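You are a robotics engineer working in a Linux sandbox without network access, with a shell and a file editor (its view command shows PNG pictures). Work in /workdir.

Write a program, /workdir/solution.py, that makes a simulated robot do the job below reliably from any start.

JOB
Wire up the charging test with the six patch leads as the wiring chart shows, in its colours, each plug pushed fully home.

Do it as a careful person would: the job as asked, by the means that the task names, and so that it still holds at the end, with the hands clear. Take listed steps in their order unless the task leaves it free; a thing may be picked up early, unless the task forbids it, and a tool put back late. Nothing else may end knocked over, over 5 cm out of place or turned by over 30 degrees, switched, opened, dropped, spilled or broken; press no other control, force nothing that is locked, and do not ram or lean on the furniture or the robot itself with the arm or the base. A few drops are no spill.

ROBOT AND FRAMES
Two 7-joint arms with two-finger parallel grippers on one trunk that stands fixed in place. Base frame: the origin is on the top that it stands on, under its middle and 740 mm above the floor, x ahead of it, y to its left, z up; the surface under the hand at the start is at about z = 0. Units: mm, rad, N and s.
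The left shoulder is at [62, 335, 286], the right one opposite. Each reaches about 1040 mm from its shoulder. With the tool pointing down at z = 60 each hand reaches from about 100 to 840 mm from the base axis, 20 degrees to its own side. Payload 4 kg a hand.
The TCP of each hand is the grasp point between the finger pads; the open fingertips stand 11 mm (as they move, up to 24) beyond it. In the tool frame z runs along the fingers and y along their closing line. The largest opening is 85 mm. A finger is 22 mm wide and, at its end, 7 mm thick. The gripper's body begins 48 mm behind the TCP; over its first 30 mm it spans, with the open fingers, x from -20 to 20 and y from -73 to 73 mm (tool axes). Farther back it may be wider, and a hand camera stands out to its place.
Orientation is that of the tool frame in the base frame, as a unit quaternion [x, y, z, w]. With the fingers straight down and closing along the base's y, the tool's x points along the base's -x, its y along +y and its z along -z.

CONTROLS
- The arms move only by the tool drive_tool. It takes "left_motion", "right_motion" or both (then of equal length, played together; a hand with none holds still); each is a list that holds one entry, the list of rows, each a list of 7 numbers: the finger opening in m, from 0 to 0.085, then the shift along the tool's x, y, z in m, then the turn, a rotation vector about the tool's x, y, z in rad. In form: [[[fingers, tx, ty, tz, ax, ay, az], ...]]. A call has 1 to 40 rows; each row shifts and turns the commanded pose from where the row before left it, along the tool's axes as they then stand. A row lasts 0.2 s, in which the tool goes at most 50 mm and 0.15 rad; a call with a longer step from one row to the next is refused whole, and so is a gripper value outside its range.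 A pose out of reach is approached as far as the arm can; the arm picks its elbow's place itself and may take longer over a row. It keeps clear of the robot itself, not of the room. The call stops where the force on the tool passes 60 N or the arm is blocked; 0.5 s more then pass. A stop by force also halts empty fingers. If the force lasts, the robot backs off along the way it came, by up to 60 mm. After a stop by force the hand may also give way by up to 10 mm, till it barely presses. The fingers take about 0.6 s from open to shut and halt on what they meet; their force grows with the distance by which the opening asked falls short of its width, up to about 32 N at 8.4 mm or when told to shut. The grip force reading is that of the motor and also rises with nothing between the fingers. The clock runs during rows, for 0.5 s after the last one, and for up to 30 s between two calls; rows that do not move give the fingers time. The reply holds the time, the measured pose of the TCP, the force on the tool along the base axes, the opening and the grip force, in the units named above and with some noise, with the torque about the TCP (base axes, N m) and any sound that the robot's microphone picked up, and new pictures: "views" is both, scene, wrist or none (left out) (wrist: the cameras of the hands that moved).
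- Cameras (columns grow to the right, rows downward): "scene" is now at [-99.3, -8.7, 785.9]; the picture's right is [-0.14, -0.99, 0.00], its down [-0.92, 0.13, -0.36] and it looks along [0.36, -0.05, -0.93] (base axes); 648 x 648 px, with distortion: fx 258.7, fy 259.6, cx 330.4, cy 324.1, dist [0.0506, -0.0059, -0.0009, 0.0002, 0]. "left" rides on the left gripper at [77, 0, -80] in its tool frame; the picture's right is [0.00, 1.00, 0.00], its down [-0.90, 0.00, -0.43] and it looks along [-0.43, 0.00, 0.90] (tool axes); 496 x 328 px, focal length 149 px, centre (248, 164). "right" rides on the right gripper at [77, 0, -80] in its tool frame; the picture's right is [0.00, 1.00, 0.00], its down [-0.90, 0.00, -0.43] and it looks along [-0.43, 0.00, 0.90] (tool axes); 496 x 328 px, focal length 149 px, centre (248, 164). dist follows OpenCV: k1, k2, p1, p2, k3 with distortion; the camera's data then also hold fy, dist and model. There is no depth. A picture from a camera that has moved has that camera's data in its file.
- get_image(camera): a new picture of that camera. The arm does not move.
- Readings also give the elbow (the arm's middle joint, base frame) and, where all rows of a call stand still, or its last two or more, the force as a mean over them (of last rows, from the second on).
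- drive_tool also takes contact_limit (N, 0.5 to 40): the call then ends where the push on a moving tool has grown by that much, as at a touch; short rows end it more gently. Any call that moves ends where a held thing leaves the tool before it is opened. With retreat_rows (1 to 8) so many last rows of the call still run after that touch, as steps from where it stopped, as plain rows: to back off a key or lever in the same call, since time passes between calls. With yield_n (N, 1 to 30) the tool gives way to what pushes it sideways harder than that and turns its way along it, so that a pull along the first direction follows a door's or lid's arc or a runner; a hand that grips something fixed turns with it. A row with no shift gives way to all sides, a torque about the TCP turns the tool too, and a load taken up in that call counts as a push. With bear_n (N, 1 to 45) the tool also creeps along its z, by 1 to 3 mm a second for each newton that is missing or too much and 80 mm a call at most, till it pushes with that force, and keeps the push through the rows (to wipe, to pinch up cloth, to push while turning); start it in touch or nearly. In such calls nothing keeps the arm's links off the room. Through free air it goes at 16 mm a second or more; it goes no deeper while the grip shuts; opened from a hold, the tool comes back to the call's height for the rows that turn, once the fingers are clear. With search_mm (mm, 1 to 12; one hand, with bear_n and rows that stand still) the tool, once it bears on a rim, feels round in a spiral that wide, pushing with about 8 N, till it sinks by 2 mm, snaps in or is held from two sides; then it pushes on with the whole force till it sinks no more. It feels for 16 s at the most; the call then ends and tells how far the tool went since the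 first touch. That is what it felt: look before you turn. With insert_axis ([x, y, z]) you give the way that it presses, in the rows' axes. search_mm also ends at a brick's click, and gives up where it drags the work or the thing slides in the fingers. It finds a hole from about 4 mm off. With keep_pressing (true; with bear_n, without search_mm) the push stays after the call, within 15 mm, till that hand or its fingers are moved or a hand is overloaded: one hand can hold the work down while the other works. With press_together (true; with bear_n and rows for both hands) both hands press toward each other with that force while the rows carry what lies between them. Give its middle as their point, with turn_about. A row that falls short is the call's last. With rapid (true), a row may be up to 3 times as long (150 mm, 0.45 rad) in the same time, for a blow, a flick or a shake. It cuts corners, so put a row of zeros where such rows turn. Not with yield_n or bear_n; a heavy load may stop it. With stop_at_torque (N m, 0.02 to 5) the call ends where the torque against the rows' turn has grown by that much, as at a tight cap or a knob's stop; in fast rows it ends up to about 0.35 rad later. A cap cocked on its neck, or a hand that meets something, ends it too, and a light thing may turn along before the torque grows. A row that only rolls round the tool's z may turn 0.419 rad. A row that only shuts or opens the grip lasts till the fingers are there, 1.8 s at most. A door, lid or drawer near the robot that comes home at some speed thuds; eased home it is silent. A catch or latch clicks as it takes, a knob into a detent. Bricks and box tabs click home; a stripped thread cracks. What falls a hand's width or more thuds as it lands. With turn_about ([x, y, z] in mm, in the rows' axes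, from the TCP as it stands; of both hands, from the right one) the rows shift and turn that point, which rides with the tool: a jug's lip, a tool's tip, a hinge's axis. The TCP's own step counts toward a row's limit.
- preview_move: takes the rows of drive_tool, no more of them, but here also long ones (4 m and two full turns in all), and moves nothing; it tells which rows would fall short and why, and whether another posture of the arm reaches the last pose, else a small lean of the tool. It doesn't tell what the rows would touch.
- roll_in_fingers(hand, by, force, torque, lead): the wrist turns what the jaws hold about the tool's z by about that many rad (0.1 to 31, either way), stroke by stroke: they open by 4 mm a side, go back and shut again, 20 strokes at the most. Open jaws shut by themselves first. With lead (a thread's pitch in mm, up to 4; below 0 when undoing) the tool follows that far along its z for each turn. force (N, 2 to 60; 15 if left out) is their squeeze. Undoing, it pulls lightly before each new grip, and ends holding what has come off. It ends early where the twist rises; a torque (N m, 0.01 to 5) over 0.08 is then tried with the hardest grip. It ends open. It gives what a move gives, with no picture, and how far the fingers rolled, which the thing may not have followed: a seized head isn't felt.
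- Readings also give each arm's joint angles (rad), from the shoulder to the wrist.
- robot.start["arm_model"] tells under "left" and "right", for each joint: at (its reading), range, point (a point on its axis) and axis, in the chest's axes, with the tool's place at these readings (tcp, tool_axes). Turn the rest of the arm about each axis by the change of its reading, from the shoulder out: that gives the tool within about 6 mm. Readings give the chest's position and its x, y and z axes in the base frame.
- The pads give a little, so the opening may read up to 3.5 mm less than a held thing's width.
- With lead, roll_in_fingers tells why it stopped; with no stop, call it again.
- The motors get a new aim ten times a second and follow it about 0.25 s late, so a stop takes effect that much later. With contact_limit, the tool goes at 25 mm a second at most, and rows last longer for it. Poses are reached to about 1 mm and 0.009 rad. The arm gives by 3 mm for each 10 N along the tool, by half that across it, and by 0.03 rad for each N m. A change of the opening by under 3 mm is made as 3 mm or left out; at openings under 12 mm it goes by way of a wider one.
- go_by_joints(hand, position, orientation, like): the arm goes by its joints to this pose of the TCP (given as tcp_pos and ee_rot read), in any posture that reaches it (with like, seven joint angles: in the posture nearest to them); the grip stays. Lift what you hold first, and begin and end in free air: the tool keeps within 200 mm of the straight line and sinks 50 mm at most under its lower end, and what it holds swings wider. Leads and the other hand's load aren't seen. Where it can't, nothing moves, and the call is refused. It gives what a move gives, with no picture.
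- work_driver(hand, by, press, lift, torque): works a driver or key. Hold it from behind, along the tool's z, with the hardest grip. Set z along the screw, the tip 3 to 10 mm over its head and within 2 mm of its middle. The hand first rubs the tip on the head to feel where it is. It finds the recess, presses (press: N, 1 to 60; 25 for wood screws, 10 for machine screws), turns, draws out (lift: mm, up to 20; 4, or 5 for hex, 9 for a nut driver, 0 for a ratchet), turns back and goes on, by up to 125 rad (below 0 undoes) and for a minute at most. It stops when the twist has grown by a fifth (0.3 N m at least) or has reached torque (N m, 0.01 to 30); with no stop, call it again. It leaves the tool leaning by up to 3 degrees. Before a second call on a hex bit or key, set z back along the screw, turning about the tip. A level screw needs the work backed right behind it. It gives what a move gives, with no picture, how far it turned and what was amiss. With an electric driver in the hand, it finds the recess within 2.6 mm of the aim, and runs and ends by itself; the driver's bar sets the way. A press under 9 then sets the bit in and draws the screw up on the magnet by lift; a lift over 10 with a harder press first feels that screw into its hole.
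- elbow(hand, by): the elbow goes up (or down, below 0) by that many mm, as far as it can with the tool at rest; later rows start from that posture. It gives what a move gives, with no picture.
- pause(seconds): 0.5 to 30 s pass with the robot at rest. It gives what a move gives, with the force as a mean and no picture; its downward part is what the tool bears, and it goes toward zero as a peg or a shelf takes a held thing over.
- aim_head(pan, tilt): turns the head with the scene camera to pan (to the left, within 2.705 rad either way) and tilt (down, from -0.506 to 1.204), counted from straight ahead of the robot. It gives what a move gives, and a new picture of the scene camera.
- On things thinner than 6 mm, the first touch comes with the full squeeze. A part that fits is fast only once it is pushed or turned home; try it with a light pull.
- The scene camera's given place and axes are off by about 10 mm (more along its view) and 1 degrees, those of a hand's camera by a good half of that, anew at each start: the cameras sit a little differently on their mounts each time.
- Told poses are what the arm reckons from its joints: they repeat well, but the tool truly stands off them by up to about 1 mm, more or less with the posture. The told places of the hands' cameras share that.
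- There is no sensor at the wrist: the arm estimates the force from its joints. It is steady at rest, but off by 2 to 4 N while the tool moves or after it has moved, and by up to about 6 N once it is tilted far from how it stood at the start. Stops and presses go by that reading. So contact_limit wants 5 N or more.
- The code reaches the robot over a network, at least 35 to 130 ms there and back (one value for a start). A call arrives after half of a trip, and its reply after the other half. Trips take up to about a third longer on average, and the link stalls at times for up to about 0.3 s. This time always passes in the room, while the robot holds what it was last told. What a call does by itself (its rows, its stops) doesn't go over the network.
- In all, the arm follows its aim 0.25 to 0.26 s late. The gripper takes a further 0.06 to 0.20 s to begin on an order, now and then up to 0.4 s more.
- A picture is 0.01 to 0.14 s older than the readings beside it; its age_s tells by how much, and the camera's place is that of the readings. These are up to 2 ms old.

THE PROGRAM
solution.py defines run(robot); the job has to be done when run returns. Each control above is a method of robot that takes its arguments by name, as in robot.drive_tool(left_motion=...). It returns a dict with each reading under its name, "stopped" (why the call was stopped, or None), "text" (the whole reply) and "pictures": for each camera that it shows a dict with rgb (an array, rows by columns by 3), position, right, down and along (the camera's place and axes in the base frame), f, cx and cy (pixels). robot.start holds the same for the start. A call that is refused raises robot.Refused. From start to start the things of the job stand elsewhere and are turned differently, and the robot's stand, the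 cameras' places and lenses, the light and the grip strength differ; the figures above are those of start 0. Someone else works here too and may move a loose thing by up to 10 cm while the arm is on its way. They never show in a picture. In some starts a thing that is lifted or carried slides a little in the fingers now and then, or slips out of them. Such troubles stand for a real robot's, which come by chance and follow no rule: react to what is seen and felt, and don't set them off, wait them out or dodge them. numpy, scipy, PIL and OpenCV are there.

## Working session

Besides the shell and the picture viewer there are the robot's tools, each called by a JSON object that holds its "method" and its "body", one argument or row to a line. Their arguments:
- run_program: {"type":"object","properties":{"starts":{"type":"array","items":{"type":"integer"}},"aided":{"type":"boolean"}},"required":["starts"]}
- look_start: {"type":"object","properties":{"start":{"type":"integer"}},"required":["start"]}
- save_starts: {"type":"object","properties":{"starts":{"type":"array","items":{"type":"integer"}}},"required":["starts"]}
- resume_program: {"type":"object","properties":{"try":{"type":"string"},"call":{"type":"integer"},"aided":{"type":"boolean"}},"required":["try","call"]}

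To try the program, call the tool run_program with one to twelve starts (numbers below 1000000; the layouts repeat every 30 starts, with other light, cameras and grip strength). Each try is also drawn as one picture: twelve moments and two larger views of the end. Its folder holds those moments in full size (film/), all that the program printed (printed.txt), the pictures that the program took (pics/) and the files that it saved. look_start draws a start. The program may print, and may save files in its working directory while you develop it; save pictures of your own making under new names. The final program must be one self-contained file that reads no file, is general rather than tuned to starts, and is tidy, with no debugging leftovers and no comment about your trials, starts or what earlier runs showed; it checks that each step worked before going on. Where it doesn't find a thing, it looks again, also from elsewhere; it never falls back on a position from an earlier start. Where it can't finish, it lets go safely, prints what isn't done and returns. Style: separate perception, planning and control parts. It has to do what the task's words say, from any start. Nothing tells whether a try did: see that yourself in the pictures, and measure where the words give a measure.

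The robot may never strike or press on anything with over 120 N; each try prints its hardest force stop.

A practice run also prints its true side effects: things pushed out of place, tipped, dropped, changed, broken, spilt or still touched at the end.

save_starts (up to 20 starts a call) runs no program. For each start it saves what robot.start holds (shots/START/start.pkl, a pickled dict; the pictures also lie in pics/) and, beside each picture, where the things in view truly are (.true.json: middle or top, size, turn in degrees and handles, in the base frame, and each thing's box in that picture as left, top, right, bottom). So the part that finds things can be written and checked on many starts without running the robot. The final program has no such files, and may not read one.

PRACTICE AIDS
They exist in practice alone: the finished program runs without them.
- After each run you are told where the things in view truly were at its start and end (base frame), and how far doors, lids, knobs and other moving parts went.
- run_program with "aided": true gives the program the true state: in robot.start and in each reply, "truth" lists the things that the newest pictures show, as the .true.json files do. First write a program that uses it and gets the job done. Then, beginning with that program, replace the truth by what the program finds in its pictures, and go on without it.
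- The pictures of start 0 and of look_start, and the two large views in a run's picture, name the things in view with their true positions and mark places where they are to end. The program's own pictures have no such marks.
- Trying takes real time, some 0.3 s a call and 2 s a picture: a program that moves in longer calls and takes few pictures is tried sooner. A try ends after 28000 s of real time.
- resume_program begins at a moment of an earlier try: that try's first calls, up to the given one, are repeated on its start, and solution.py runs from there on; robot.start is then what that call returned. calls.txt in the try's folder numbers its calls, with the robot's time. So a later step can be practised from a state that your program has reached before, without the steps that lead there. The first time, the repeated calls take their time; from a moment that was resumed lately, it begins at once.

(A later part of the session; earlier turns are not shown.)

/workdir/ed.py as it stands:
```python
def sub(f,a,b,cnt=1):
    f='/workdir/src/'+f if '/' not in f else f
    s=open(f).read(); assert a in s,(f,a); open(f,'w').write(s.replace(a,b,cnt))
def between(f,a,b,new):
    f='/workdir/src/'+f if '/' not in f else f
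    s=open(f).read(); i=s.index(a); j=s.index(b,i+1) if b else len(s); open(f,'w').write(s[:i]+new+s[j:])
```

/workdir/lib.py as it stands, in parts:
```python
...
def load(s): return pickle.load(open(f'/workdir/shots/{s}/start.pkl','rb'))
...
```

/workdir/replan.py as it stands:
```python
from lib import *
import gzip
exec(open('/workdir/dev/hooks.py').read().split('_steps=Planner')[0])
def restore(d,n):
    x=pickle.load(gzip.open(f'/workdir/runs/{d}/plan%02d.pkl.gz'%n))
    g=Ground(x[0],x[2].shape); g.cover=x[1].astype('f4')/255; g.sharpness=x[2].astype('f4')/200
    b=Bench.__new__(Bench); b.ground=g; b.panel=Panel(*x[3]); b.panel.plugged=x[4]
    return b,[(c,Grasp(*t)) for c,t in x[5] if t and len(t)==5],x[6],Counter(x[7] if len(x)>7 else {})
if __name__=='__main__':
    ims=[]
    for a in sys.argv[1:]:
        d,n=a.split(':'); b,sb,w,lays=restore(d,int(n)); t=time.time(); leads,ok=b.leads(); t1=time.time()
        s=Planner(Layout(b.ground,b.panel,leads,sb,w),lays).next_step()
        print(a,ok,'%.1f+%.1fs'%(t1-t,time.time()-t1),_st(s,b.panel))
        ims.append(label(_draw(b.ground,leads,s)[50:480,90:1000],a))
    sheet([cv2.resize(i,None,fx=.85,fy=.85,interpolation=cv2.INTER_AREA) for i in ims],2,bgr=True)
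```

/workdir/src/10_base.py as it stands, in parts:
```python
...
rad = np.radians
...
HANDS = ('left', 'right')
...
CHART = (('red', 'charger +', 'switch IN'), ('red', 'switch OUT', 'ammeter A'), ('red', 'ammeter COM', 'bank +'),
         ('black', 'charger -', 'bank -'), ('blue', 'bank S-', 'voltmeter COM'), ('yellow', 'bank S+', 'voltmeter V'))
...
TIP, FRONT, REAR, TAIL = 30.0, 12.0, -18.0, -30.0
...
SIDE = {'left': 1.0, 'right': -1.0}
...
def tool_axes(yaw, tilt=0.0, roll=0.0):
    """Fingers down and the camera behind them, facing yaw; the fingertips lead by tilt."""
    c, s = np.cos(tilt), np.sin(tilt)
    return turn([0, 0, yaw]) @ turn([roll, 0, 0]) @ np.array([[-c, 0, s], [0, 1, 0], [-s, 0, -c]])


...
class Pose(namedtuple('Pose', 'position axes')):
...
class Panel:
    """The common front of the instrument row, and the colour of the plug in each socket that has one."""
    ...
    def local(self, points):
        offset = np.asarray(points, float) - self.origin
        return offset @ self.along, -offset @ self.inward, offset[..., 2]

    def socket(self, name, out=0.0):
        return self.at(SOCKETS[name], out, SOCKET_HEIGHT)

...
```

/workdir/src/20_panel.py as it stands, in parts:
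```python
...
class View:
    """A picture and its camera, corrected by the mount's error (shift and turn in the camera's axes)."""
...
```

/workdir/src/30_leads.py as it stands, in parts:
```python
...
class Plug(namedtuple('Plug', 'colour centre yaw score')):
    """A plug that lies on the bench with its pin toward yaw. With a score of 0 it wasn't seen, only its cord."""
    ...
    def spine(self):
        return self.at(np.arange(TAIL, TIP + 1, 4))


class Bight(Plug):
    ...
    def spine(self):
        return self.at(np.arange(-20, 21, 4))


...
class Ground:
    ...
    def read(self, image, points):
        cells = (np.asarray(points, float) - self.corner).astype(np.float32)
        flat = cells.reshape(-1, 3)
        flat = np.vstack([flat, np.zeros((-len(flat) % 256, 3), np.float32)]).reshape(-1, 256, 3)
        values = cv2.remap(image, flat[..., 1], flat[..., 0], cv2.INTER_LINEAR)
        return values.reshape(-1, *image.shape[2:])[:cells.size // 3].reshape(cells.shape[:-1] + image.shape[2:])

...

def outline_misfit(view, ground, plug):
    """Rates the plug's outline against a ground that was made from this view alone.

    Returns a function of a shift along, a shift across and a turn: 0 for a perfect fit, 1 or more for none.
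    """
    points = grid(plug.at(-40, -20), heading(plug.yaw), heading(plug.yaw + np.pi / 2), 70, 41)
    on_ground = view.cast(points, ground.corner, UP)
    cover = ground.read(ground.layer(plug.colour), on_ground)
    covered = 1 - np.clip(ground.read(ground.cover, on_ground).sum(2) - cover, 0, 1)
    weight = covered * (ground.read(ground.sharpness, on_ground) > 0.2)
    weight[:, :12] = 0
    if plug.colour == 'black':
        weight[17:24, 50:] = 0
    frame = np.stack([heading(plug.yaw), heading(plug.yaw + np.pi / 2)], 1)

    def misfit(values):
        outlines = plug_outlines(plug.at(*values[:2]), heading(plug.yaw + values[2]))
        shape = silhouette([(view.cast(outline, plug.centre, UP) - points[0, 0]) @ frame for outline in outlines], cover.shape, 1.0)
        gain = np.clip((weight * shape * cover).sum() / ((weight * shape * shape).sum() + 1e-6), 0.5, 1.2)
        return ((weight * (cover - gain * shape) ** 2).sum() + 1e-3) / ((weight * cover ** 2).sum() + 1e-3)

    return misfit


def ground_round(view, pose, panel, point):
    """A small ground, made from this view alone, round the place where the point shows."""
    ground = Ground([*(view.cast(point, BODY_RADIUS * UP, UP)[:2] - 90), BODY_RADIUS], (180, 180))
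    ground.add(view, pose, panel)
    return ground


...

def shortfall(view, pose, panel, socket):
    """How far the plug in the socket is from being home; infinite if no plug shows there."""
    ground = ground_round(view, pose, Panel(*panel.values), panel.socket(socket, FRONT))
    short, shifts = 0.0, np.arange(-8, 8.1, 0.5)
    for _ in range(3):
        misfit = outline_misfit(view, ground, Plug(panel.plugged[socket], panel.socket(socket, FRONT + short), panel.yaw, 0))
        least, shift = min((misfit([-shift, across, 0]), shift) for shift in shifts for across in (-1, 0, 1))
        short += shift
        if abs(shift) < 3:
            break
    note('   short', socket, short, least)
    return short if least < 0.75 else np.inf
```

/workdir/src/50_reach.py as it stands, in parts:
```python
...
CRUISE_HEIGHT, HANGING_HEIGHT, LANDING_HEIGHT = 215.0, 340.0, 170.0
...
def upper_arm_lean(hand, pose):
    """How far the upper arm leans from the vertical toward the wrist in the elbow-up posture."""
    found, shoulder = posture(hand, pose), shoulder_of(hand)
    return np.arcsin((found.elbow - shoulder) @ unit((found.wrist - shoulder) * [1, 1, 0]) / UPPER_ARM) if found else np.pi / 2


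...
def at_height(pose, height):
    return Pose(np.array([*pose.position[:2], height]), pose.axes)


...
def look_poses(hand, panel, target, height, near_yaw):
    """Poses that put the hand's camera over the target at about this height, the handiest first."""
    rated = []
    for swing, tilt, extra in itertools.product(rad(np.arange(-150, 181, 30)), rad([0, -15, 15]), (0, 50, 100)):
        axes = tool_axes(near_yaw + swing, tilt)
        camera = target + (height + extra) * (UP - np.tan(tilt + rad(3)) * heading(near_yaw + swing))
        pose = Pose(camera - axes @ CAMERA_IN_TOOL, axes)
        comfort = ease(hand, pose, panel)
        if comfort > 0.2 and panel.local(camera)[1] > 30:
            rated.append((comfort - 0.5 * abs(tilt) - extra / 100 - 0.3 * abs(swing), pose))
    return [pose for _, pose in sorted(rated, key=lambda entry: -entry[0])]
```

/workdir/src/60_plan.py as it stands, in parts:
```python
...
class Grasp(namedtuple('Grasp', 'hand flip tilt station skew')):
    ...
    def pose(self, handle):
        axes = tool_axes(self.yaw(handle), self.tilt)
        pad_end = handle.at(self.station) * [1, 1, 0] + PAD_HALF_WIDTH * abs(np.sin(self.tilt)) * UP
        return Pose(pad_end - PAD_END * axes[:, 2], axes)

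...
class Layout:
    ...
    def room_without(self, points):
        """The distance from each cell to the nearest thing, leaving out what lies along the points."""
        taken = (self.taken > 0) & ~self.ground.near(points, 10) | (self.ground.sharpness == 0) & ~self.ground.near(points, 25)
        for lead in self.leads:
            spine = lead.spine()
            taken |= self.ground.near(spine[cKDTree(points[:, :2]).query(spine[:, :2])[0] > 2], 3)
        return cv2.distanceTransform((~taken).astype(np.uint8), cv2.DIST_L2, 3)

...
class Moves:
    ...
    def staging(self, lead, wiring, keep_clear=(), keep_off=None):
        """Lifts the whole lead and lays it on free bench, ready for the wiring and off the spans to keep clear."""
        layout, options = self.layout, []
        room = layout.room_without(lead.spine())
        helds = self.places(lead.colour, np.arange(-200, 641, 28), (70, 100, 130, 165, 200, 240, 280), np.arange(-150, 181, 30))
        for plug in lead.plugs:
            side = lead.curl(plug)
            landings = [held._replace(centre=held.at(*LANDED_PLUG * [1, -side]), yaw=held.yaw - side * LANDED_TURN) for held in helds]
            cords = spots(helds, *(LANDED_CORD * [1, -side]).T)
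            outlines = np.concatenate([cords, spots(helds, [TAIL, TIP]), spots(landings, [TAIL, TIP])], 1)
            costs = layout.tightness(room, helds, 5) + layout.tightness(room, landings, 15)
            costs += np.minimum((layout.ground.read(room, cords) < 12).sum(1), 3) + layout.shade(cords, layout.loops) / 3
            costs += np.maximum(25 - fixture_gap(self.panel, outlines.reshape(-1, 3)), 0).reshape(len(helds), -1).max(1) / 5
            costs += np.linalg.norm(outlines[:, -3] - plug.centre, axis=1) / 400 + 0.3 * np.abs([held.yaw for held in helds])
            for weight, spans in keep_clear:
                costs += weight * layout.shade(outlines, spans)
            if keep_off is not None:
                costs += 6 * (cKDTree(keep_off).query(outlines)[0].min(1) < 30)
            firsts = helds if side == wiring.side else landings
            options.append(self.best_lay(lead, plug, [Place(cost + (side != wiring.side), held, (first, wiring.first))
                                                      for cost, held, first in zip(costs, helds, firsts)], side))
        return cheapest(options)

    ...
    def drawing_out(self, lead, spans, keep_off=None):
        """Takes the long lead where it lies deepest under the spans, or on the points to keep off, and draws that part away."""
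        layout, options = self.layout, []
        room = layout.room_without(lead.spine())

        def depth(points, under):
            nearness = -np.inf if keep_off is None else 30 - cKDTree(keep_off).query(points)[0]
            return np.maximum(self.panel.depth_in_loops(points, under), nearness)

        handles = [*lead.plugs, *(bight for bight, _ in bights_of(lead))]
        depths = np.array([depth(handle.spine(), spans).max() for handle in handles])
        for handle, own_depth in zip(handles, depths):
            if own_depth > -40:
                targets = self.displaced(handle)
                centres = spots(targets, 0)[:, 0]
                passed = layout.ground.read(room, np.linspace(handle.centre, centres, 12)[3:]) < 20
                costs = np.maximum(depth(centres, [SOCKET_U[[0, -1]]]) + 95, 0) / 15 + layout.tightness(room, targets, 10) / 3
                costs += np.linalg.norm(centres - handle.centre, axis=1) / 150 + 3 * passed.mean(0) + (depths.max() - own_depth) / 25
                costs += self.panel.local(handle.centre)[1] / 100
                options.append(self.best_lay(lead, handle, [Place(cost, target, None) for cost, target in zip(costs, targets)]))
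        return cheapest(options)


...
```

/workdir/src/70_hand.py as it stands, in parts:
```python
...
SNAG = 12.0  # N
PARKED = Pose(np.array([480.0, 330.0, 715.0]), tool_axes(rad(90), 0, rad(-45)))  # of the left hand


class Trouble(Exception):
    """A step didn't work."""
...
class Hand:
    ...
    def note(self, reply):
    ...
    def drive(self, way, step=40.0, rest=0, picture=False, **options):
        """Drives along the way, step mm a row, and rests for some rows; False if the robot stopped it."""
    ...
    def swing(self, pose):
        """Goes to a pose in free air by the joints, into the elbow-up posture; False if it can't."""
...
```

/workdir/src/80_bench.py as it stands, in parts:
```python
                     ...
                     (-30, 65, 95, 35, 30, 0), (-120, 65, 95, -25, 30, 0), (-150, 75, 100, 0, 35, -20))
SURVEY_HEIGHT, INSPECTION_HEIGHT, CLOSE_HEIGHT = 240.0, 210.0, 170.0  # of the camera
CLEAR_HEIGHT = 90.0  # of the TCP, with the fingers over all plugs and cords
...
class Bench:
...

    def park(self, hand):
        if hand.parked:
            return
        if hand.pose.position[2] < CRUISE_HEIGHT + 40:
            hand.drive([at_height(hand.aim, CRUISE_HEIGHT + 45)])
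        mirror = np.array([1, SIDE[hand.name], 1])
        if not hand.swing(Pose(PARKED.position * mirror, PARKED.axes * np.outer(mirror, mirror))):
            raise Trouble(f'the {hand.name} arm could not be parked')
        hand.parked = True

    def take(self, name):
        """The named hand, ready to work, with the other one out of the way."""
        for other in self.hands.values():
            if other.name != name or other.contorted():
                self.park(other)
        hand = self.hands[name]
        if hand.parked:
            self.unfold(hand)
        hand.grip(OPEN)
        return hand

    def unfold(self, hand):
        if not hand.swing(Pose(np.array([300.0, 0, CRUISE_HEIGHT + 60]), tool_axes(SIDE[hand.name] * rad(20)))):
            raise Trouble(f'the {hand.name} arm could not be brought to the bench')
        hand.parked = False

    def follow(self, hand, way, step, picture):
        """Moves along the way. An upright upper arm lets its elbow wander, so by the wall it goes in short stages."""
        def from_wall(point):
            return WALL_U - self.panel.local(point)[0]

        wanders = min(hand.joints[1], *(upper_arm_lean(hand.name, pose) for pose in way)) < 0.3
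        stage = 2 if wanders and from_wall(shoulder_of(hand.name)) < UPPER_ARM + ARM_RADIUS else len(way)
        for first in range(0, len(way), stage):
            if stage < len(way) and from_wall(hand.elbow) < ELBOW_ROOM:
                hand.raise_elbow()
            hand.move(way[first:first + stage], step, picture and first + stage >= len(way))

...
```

View /workdir/view/a.png

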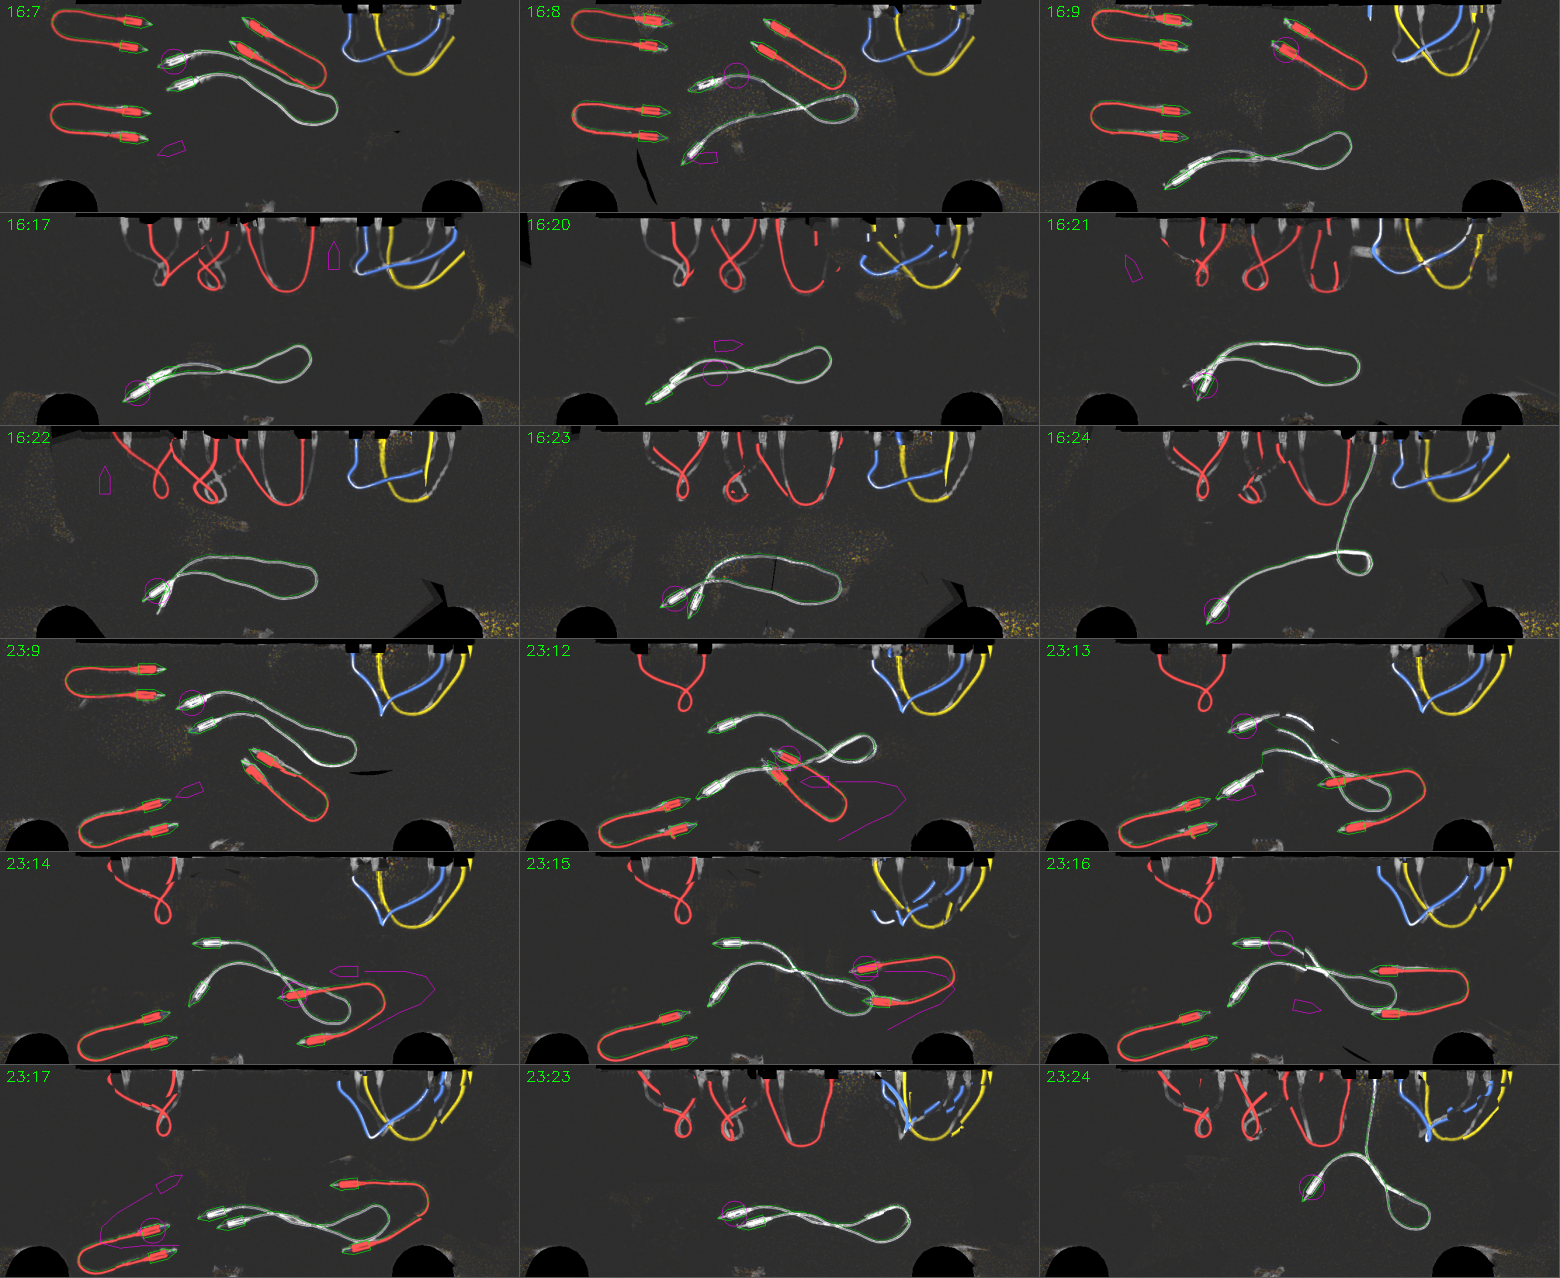

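```bash
cd /workdir && cp -r src old/src_v5 && python - <<'E'
from ed import *
sub('60_plan.py',"""                passed = layout.ground.read(room, np.linspace(handle.centre, centres, 12)[3:]) < 20
""","""                ways = np.linspace(handle.centre, centres, 16)[4:]
                passed = layout.ground.read(room, ways) < 20
                from_itself = cKDTree(spine[np.linalg.norm(spine - handle.centre, axis=1) > 35]).query(ways)[0]
""")
sub('60_plan.py',"""                costs += self.panel.local(handle.centre)[1] / 100
""","""                costs += self.panel.local(handle.centre)[1] / 100 + 2.5 * (from_itself.min(0) < 10) + np.maximum(40 - from_itself[-1], 0) / 15
""")
sub('60_plan.py',"""        layout, options = self.layout, []
        room = layout.room_without(lead.spine())

        def depth""","""        layout, spine, options = self.layout, lead.spine(), []
        room = layout.room_without(spine)

        def depth""")
sub('50_reach.py',"""            rated.append((comfort - 0.5 * abs(tilt) - extra / 100 - 0.3 * abs(swing), pose))""",
"""            comfort -= 3 * max(0.2 - upper_arm_lean(hand, pose), 0)
            rated.append((comfort - 0.5 * abs(tilt) - extra / 100 - 0.3 * abs(swing), pose))""")
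between('80_bench.py',"    def park(self","    def take(self",'''    def swing(self, hand, goal):
        """Takes the hand by its joints to a pose in free air (given for the left hand), if need be by way of another."""
        if hand.pose.position[2] < CRUISE_HEIGHT + 40:
            hand.drive([at_height(hand.aim, CRUISE_HEIGHT + 45)])
        mirror = np.array([1, SIDE[hand.name], 1])
        for way in ([goal], [ALOFT, goal], [READY, goal]):
            if all(hand.swing(Pose(pose.position * mirror, pose.axes * np.outer(mirror, mirror))) for pose in way):
                hand.parked = goal is PARKED
                return
        raise Trouble(f'the {hand.name} arm finds no way to or from the bench')

    def park(self, hand):
        if not hand.parked:
            self.swing(hand, PARKED)

''')
between('80_bench.py',"    def unfold(self","    def follow(self","")
sub('80_bench.py',"            self.unfold(hand)\n","            self.swing(hand, READY)\n")
sub('70_hand.py',"PARKED = Pose(np.array([480.0, 330.0, 715.0]), tool_axes(rad(90), 0, rad(-45)))  # of the left hand\n","")
sub('80_bench.py',"SURVEY_HEIGHT, INSPECTION","""# Poses of the left hand: out of the other's way, high over the bench, and ready to work.
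PARKED = Pose(np.array([480.0, 330.0, 715.0]), tool_axes(rad(90), 0, rad(-45)))
ALOFT = Pose(np.array([420.0, 220.0, 420.0]), tool_axes(rad(60)))
READY = Pose(np.array([300.0, 0.0, CRUISE_HEIGHT + 60]), tool_axes(rad(20)))
SURVEY_HEIGHT, INSPECTION""")
E
python replan.py 024_start16:7 024_start16:8 024_start23:9 023_start17:11 023_start12:5 023_start5:5 023_start7:9 023_start9:6 023_start1:1 023_start10:10
```

```text
024_start16:7 True 0.4+3.4s Lay 15.5 black~(193,123,93) left/0/0/0 -> black~(244,264,93) s0
024_start16:8 True 0.4+1.6s Lay 17.5 black~(384,162,-117) left/1/0/0 -> black~(424,270,-117) s0
024_start23:9 True 0.5+2.2s Lay 15.0 black~(269,106,-120) left/1/12/0 -> black~(147,252,-120) s0
023_start17:11 True 0.4+2.5s Lay 19.4 red(269,109,104) left/0/12/0 -> red(276,240,60) s1
023_start12:5 True 0.4+1.4s Lay 21.0 black~(505,152,-90) left/1/0/0 -> black~(341,247,-90) s0
023_start5:5 True 0.4+0.8s Lay 20.1 black~(478,191,-51) left/0/0/0 -> black~(426,252,-51) s0
023_start7:9 True 0.5+0.6s Lay 21.3 black~(514,208,-85) left/1/-24/0 -> black~(415,266,-85) s0
023_start9:6 True 0.5+4.3s Lay 22.9 yellow(528,106,92) left/0/12/0 -> yellow(640,100,-30) s1
023_start1:1 True 0.7+4.9s Lay 19.4 black~(198,124,94) left/0/12/0 -> black~(147,265,94) s0
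023_start10:10 True 0.3+1.7s Lay 20.4 black~(414,115,103) left/0/-12/0 -> black~(613,230,103) s0
```

View /workdir/view/a.png

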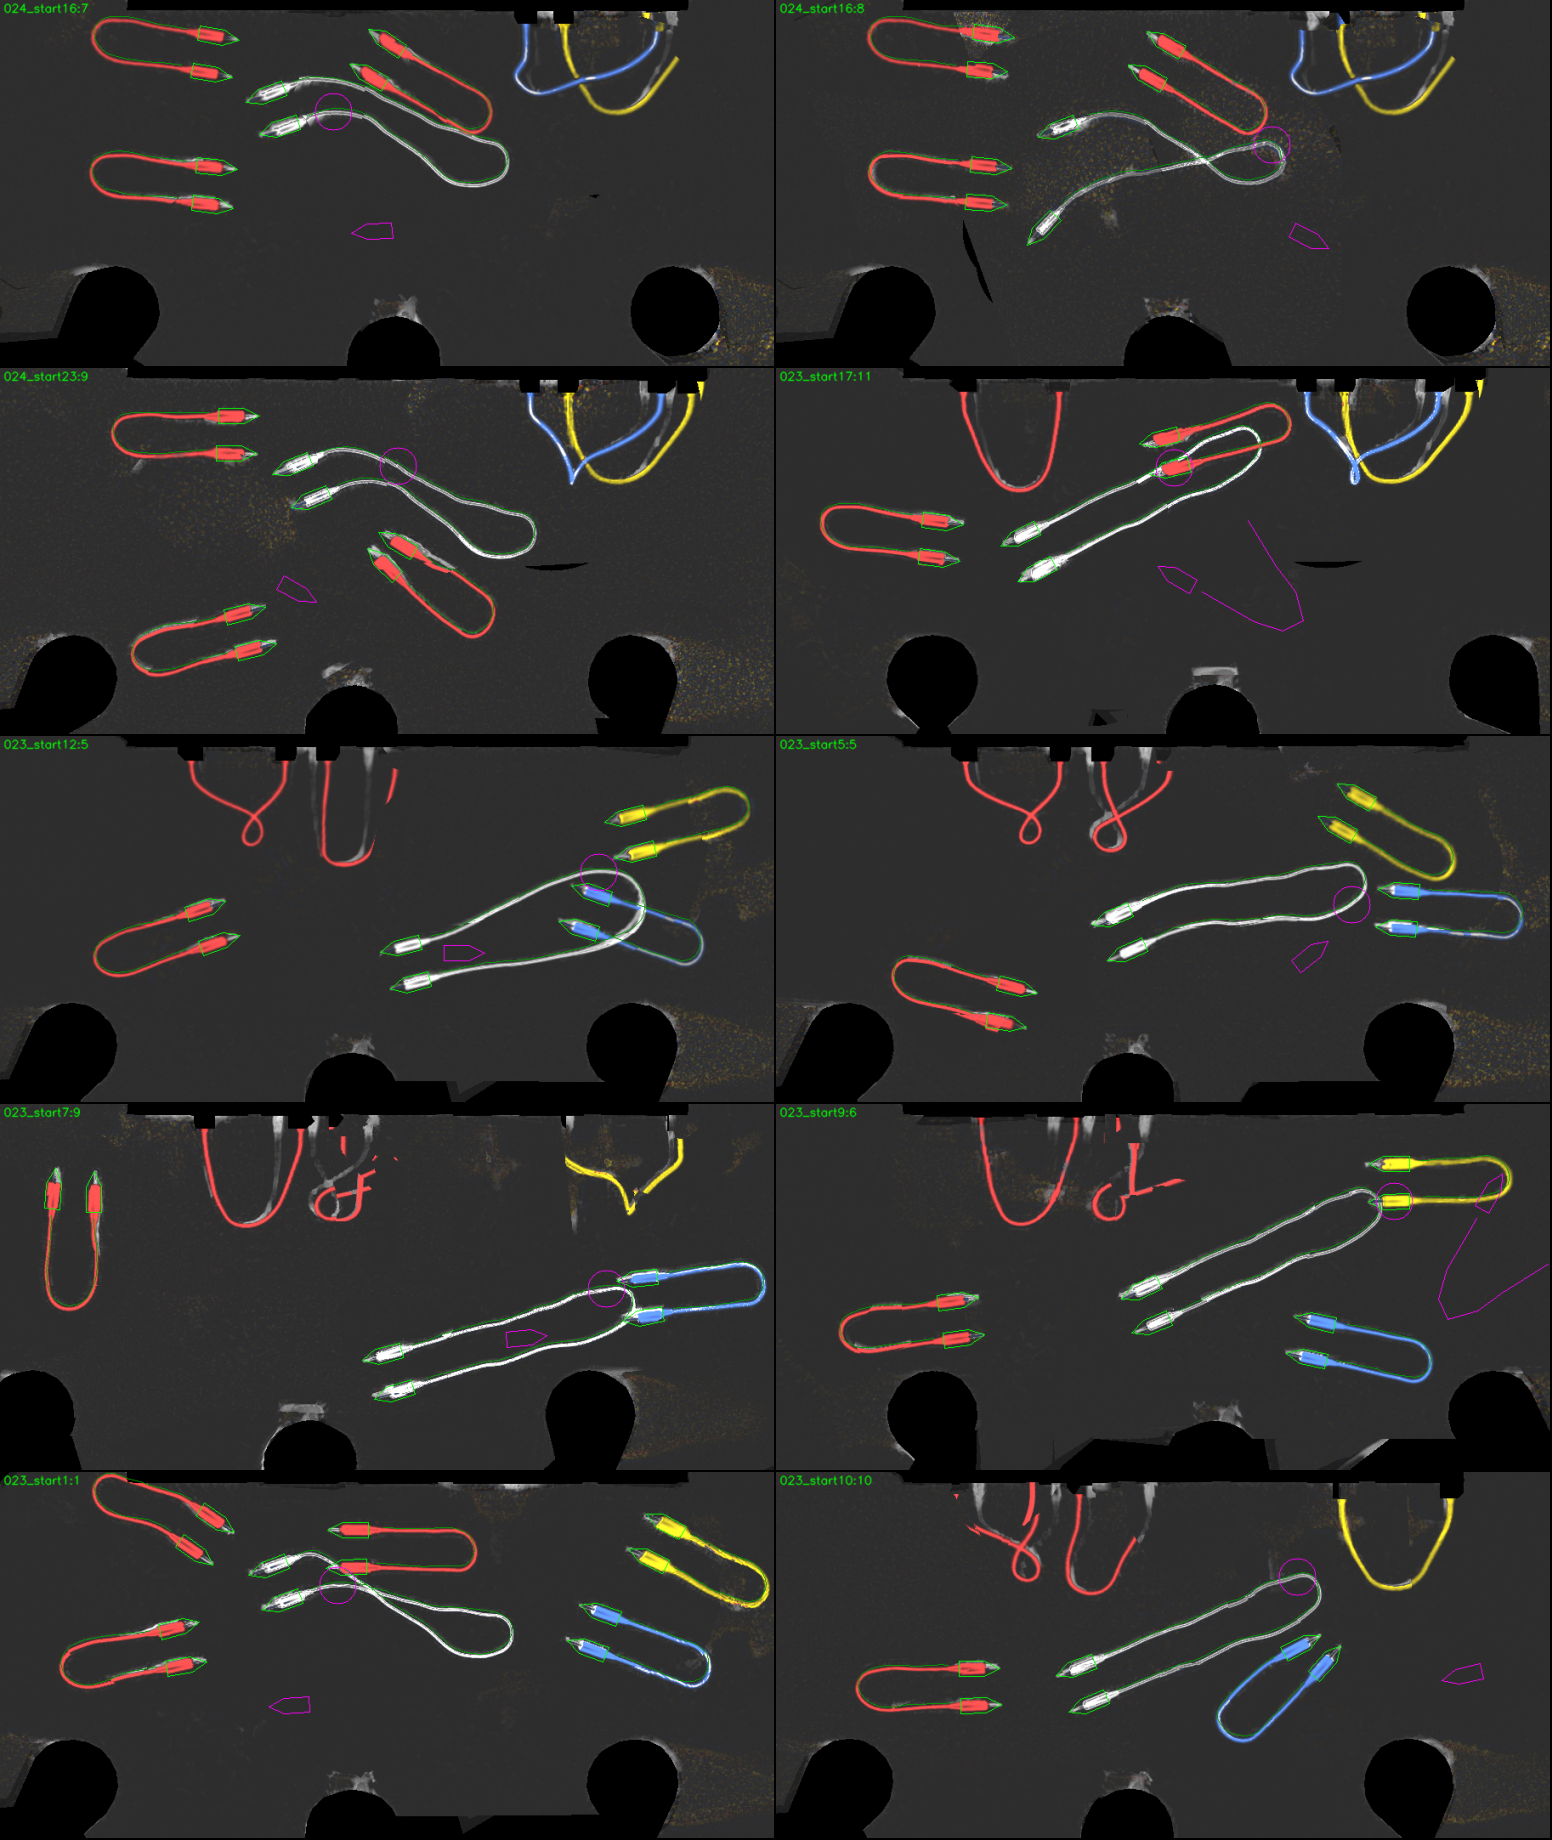

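```bash
cd /workdir && cp old/src_v5/60_plan.py src/60_plan.py && cat > insp.py <<'E'
from lib import *
import lib,re
lib.note=lambda *a:None
# all logged inspections: old value against new
res=[]
for d in sorted(sum([glob.glob(f'runs/{x}*') for x in sys.argv[1:]],[])):
    D=pickle.load(open(d+'/log.pkl','rb'));panel=Panel(*D['panel'])
    for c,a,b in CHART: panel.plugged[a]=c;panel.plugged[b]=c
    log={n:r for n,k,a,h,r in D['log']}
    for l in open(d+'/notes.txt'):
        m=re.match(r'\[(\d+) \d+\]\s+short (.*) (\S+) (\S+)$',l)
        if not m: continue
        r=log[int(m[1])]; name=[h for h in HANDS if h in r['pictures']][0]
        v=View(r['pictures'][name],D['mounts'][name]);pose=Pose(np.array(r[f'{name}_tcp_pos']),Rotation.from_quat(r[f'{name}_ee_rot']).as_matrix())
        new=shortfall(v,pose,panel,m[2]); res.append((float(m[3]),new))
        if float(m[3])>0.9 or not -3<new<0.9: print(d[5:],m[1],name,m[2],m[3],m[4],'->',new)
res=np.array(res); print(len(res),np.percentile(res,[1,10,50,90,97],axis=0).T)
E
python - <<'E'
from ed import *
sub('30_leads.py',"def outline_misfit(view, ground, plug):","def outline_misfit(view, ground, plug, side=0):")
sub('30_leads.py','''against a ground that was made from this view alone.
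''','''(with a side, 1 or -1, only that half) against a ground made from this view alone.
''')
sub('30_leads.py',"    weight[:, :12] = 0\n","    weight[:, :12] = weight[side * np.arange(-20, 21) < 0] = 0\n")
between('30_leads.py',"def shortfall(",None,'''def shortfall(view, pose, panel, socket):
    """How far the plug in the socket is from being home; infinite if no plug shows there.

    Each half of it is measured by itself, as a cord beside it makes it look longer.
    """
    ground = ground_round(view, pose, Panel(*panel.values), panel.socket(socket, FRONT))
    shifts, halves = np.arange(-8, 8.1, 0.5), []
    for side in (-1, 1):
        short = 0.0
        for _ in range(3):
            misfit = outline_misfit(view, ground, Plug(panel.plugged[socket], panel.socket(socket, FRONT + short), panel.yaw, 0), side)
            least, shift = min((misfit([-shift, across, 0]), shift) for shift in shifts for across in (-1, 0, 1))
            short += shift
            if abs(shift) < 3:
                break
        halves.append((least, short))
    least, short = min(halves)
    note('   short', socket, short, least)
    return short if least < 0.75 else np.inf
''')
E
export OMP_NUM_THREADS=1; python insp.py 023 > /tmp/a.txt & python insp.py 024 > /tmp/b.txt; wait; cat /tmp/a.txt /tmp/b.txt
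```

```text
023_start1 608 right charger - -1.5 0.12 -> 2.0
023_start1 614 right bank - -1.0 0.18 -> 1.0
023_start1 614 right bank S- 0.0 0.02 -> 3.0
023_start1 616 right bank S+ -0.5 0.03 -> 1.0
023_start11 493 right charger - -1.0 0.12 -> 2.0
023_start11 499 right bank + 0.0 0.05 -> 1.5
023_start11 501 right bank S+ 1.5 0.04 -> 1.5
023_start11 505 right bank S+ 2.5 0.06 -> 1.0
023_start12 854 right bank - -0.5 0.12 -> 3.5
023_start12 854 right bank S- 1.5 0.01 -> 1.5
023_start12 856 right bank S+ -0.5 0.03 -> 1.5
023_start12 860 right bank S- 1.0 0.01 -> 0.0
023_start17 1478 left switch OUT -0.5 0.05 -> 1.0
023_start17 1482 left bank + -0.5 0.05 -> 1.0
023_start17 1482 left bank - 0.5 0.5 -> 1.0
023_start4 366 left voltmeter COM -24.0 1.0 -> inf
023_start4 368 left voltmeter COM -24.0 1.0 -> inf
023_start4 370 left voltmeter COM -24.0 1.29 -> inf
023_start4 644 right charger - -1.5 0.11 -> 3.0
023_start5 489 right charger - -1.0 0.17 -> 2.0
023_start5 489 right charger + -0.5 0.15 -> 5.0
023_start5 491 right switch IN 0.0 0.16 -> 8.0
023_start5 491 right switch OUT -1.0 0.1 -> 2.0
023_start5 493 right ammeter A -1.0 0.14 -> 3.5
023_start5 493 right ammeter COM -1.0 0.1 -> -5.5
023_start7 832 right charger - -1.0 0.1 -> 1.0
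023_start7 838 right bank - -0.5 0.17 -> 1.5
023_start8 547 right bank + 0.0 0.03 -> 2.0
023_start8 547 right bank - -1.0 0.19 -> 1.0
023_start8 547 right bank S- 1.5 0.02 -> 1.5
023_start8 549 right bank S+ 1.0 0.03 -> 1.5
023_start8 551 right voltmeter COM 1.0 0.01 -> 0.5
023_start8 551 right voltmeter V 1.0 0.03 -> -0.5
023_start8 553 right bank S- 1.0 0.02 -> 0.0
023_start9 902 right charger - -1.5 0.06 -> 2.5
023_start9 908 right bank - -0.5 0.19 -> 2.0
023_start9 912 right voltmeter COM -0.5 0.17 -> 1.0
023_start9 912 right voltmeter V 5.0 0.08 -> 2.0
023_start9 914 right voltmeter V 4.0 0.07 -> 0.5
132 [[-24.    -1.5   -0.5    0.5    1.5 ]
 [ -1.5   -1.5    0.     2.     5.21]]
024_start13 179 left switch IN -24.0 179.53 -> inf
024_start13 181 left switch IN 24.0 0.6 -> 24.0
024_start13 183 left switch IN -24.0 2.78 -> inf
024_start13 625 right charger - -1.0 0.12 -> 9.0
024_start13 631 right bank S- 0.5 0.01 -> 1.0
024_start13 633 right bank S+ 1.0 0.04 -> 1.0
024_start13 637 right bank S+ 2.0 0.07 -> 1.5
024_start15 506 right bank - -2.5 0.12 -> -4.0
024_start16 754 right bank S- 1.5 0.02 -> 1.0
024_start16 756 right bank S+ 0.0 0.03 -> 1.0
024_start16 758 right voltmeter V 6.0 0.1 -> 2.5
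024_start16 762 right voltmeter V 2.5 0.09 -> 2.5
024_start18 481 right charger - -1.0 0.07 -> 3.0
024_start18 489 right bank S+ 1.0 0.03 -> 0.5
024_start18 491 right voltmeter V 1.0 0.19 -> 7.0
024_start18 493 right bank S+ 4.0 0.05 -> 2.5
024_start18 495 right voltmeter V 1.0 0.2 -> 8.0
024_start18 503 right voltmeter V 3.0 0.22 -> 6.5
024_start18 518 left voltmeter V 6.0 0.32 -> 9.5
024_start18 520 left voltmeter V 6.0 0.31 -> 11.5
024_start18 522 left voltmeter V 6.5 0.28 -> 10.0
024_start18 534 left voltmeter V 9.0 0.28 -> 1.0
024_start18 536 left voltmeter V 7.5 0.29 -> 0.0
024_start18 538 left voltmeter V 6.0 0.24 -> 2.5
024_start21 512 right ammeter COM -1.0 0.04 -> 1.5
024_start22 486 right switch IN 0.0 0.04 -> 2.0
024_start22 486 right switch OUT 0.0 0.05 -> 1.5
024_start22 488 right ammeter A -0.5 0.03 -> 1.0
024_start22 490 right bank S- 1.0 0.01 -> 2.0
024_start22 492 right bank S+ 1.0 0.04 -> 1.5
024_start24 513 right voltmeter COM 0.5 0.02 -> 1.0
024_start24 515 right voltmeter COM 1.5 0.04 -> -0.5
024_start24 532 left voltmeter COM 1.0 0.01 -> 1.0
024_start25 466 right bank S+ -1.0 0.04 -> 2.5
167 [[-9.81 -1.5  -0.5   1.    6.  ]
 [-2.   -1.5  -0.5   2.    9.51]]
```

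```bash
cd /workdir && cp old/src_v5/30_leads.py src/30_leads.py && grep -B22 -A3 'LOOSE {.s' runs/024_start13/notes.txt | cut -c1-150; echo; grep -B20 -A3 'LOOSE {.v' runs/023_start4/notes.txt | cut -c1-150
```

```text
[136 288]    probe [0 0] 3 3.09 [0.12 0.1 ] [-3.2  0.3  2.6]
[137 290]    probe [0 0] 6.5 5.35 [-0.02  0.02] [-5.4  1.3  4.2]
[139 294]    pushed 18 [173.62  28.16  70.8 ]  12.0
[139 294]    push 14.12 [-0.29 -0.26] False 12.0
[142 298]    boot 7.1
[143 302]    pushed 33 [173.84  49.36  62.3 ]  snap 7.6
[148 308] PLAN 4 0.4s 12 Insert 2.0 red(16,90,-106) left/0/22/0 -> switch IN s-1
[155 327]    held 12.0 dz 0.3
[161 366]    face 1.02
[164 370]    probe [0 0] 3 2.82 [-0.09  0.03] [-1.3 -2.5  1.1]
[165 371]    probe [0 0] 6.5 4.6 [-0.06 -0.23] [-3.7 -2.4  3. ]
[167 374]    pushed 18 [133.53  36.2   67.8 ]  12.0
[167 374]    push 5.75 [-0.2  -3.42] False 12.0
[169 378]    pushed 18 [133.63  37.8   68.1 ]  12.0
[169 378]    push 5.45 [-0.18 -0.33] False 12.0
[170 379]    STOP stopped in row 3 (left hand): the held thing left the tool; the commanded pose is now the measured one
[171 383]    pushed 18 [133.91  18.1   72.  ]  0.0
[171 383]    push 23.63 [1.68 0.42] False 0.0
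[174 389]    boot 0.0
[179 399]    short switch IN -24.0 179.53
[181 401]    short switch IN 24.0 0.6
[183 403]    short switch IN -24.0 2.78
[183 403] LOOSE {'switch IN': np.float64(inf)}
[183 403] LOOSE {}
[183 403] LOOSE {}
[197 430] PLAN 5 1.0s 12 Lay 5.0 red(73,52,14) right/0/24/0 -> red(-60,70,-0) s1

[326 833]    push 12.83 [-0.2   1.77] False 11.6
[329 838]    boot 7.1
[330 847]    STOP stopped in row 39 (left hand): the arm was blocked; the commanded pose is now the measured one
[330 847]    pushed 33 [428.56  44.76  65.3 ]  snap 8.2
[337 855] PLAN 11 0.0s 12 Insert 1.3 blue(356,31,14) left/0/22/0 -> voltmeter COM s0
[344 872]    held 11.9 dz 0.5
[348 889]    face 0.44
[351 892]    probe [0 0] 3 3.79 [-0.41  0.  ] [-2.2 -0.2  2.1]
[352 893]    probe [0 0] 6.5 4.5 [-0.14 -0.95] [-5.1 -0.7  0.4]
[354 898]    pushed 18 [551.87  34.82  67.  ]  11.9
[354 898]    push 5.95 [ 0.56 -6.91] False 11.9
[356 903]    pushed 18 [550.87  36.52  67.1 ]  11.9
[356 903]    push 6.1 [ 0.39 -3.25] False 11.9
[358 907]    STOP stopped in row 11 (left hand): the held thing left the tool; the commanded pose is now the measured one
[358 907]    pushed 18 [551.78  23.32  77.4 ]  0.0
[358 907]    push 17.27 [0.64 3.2 ] False 0.0
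[361 912]    boot 0.0
[366 921]    short voltmeter COM -24.0 1.0
[368 923]    short voltmeter COM -24.0 1.0
[370 925]    short voltmeter COM -24.0 1.29
[370 925] LOOSE {'voltmeter COM': np.float64(inf)}
[370 925] LOOSE {}
[370 925] LOOSE {}
[384 951] PLAN 12 0.3s 12 Insert 23.0 blue(524,43,-18) left/0/22/0 -> voltmeter COM s0
```

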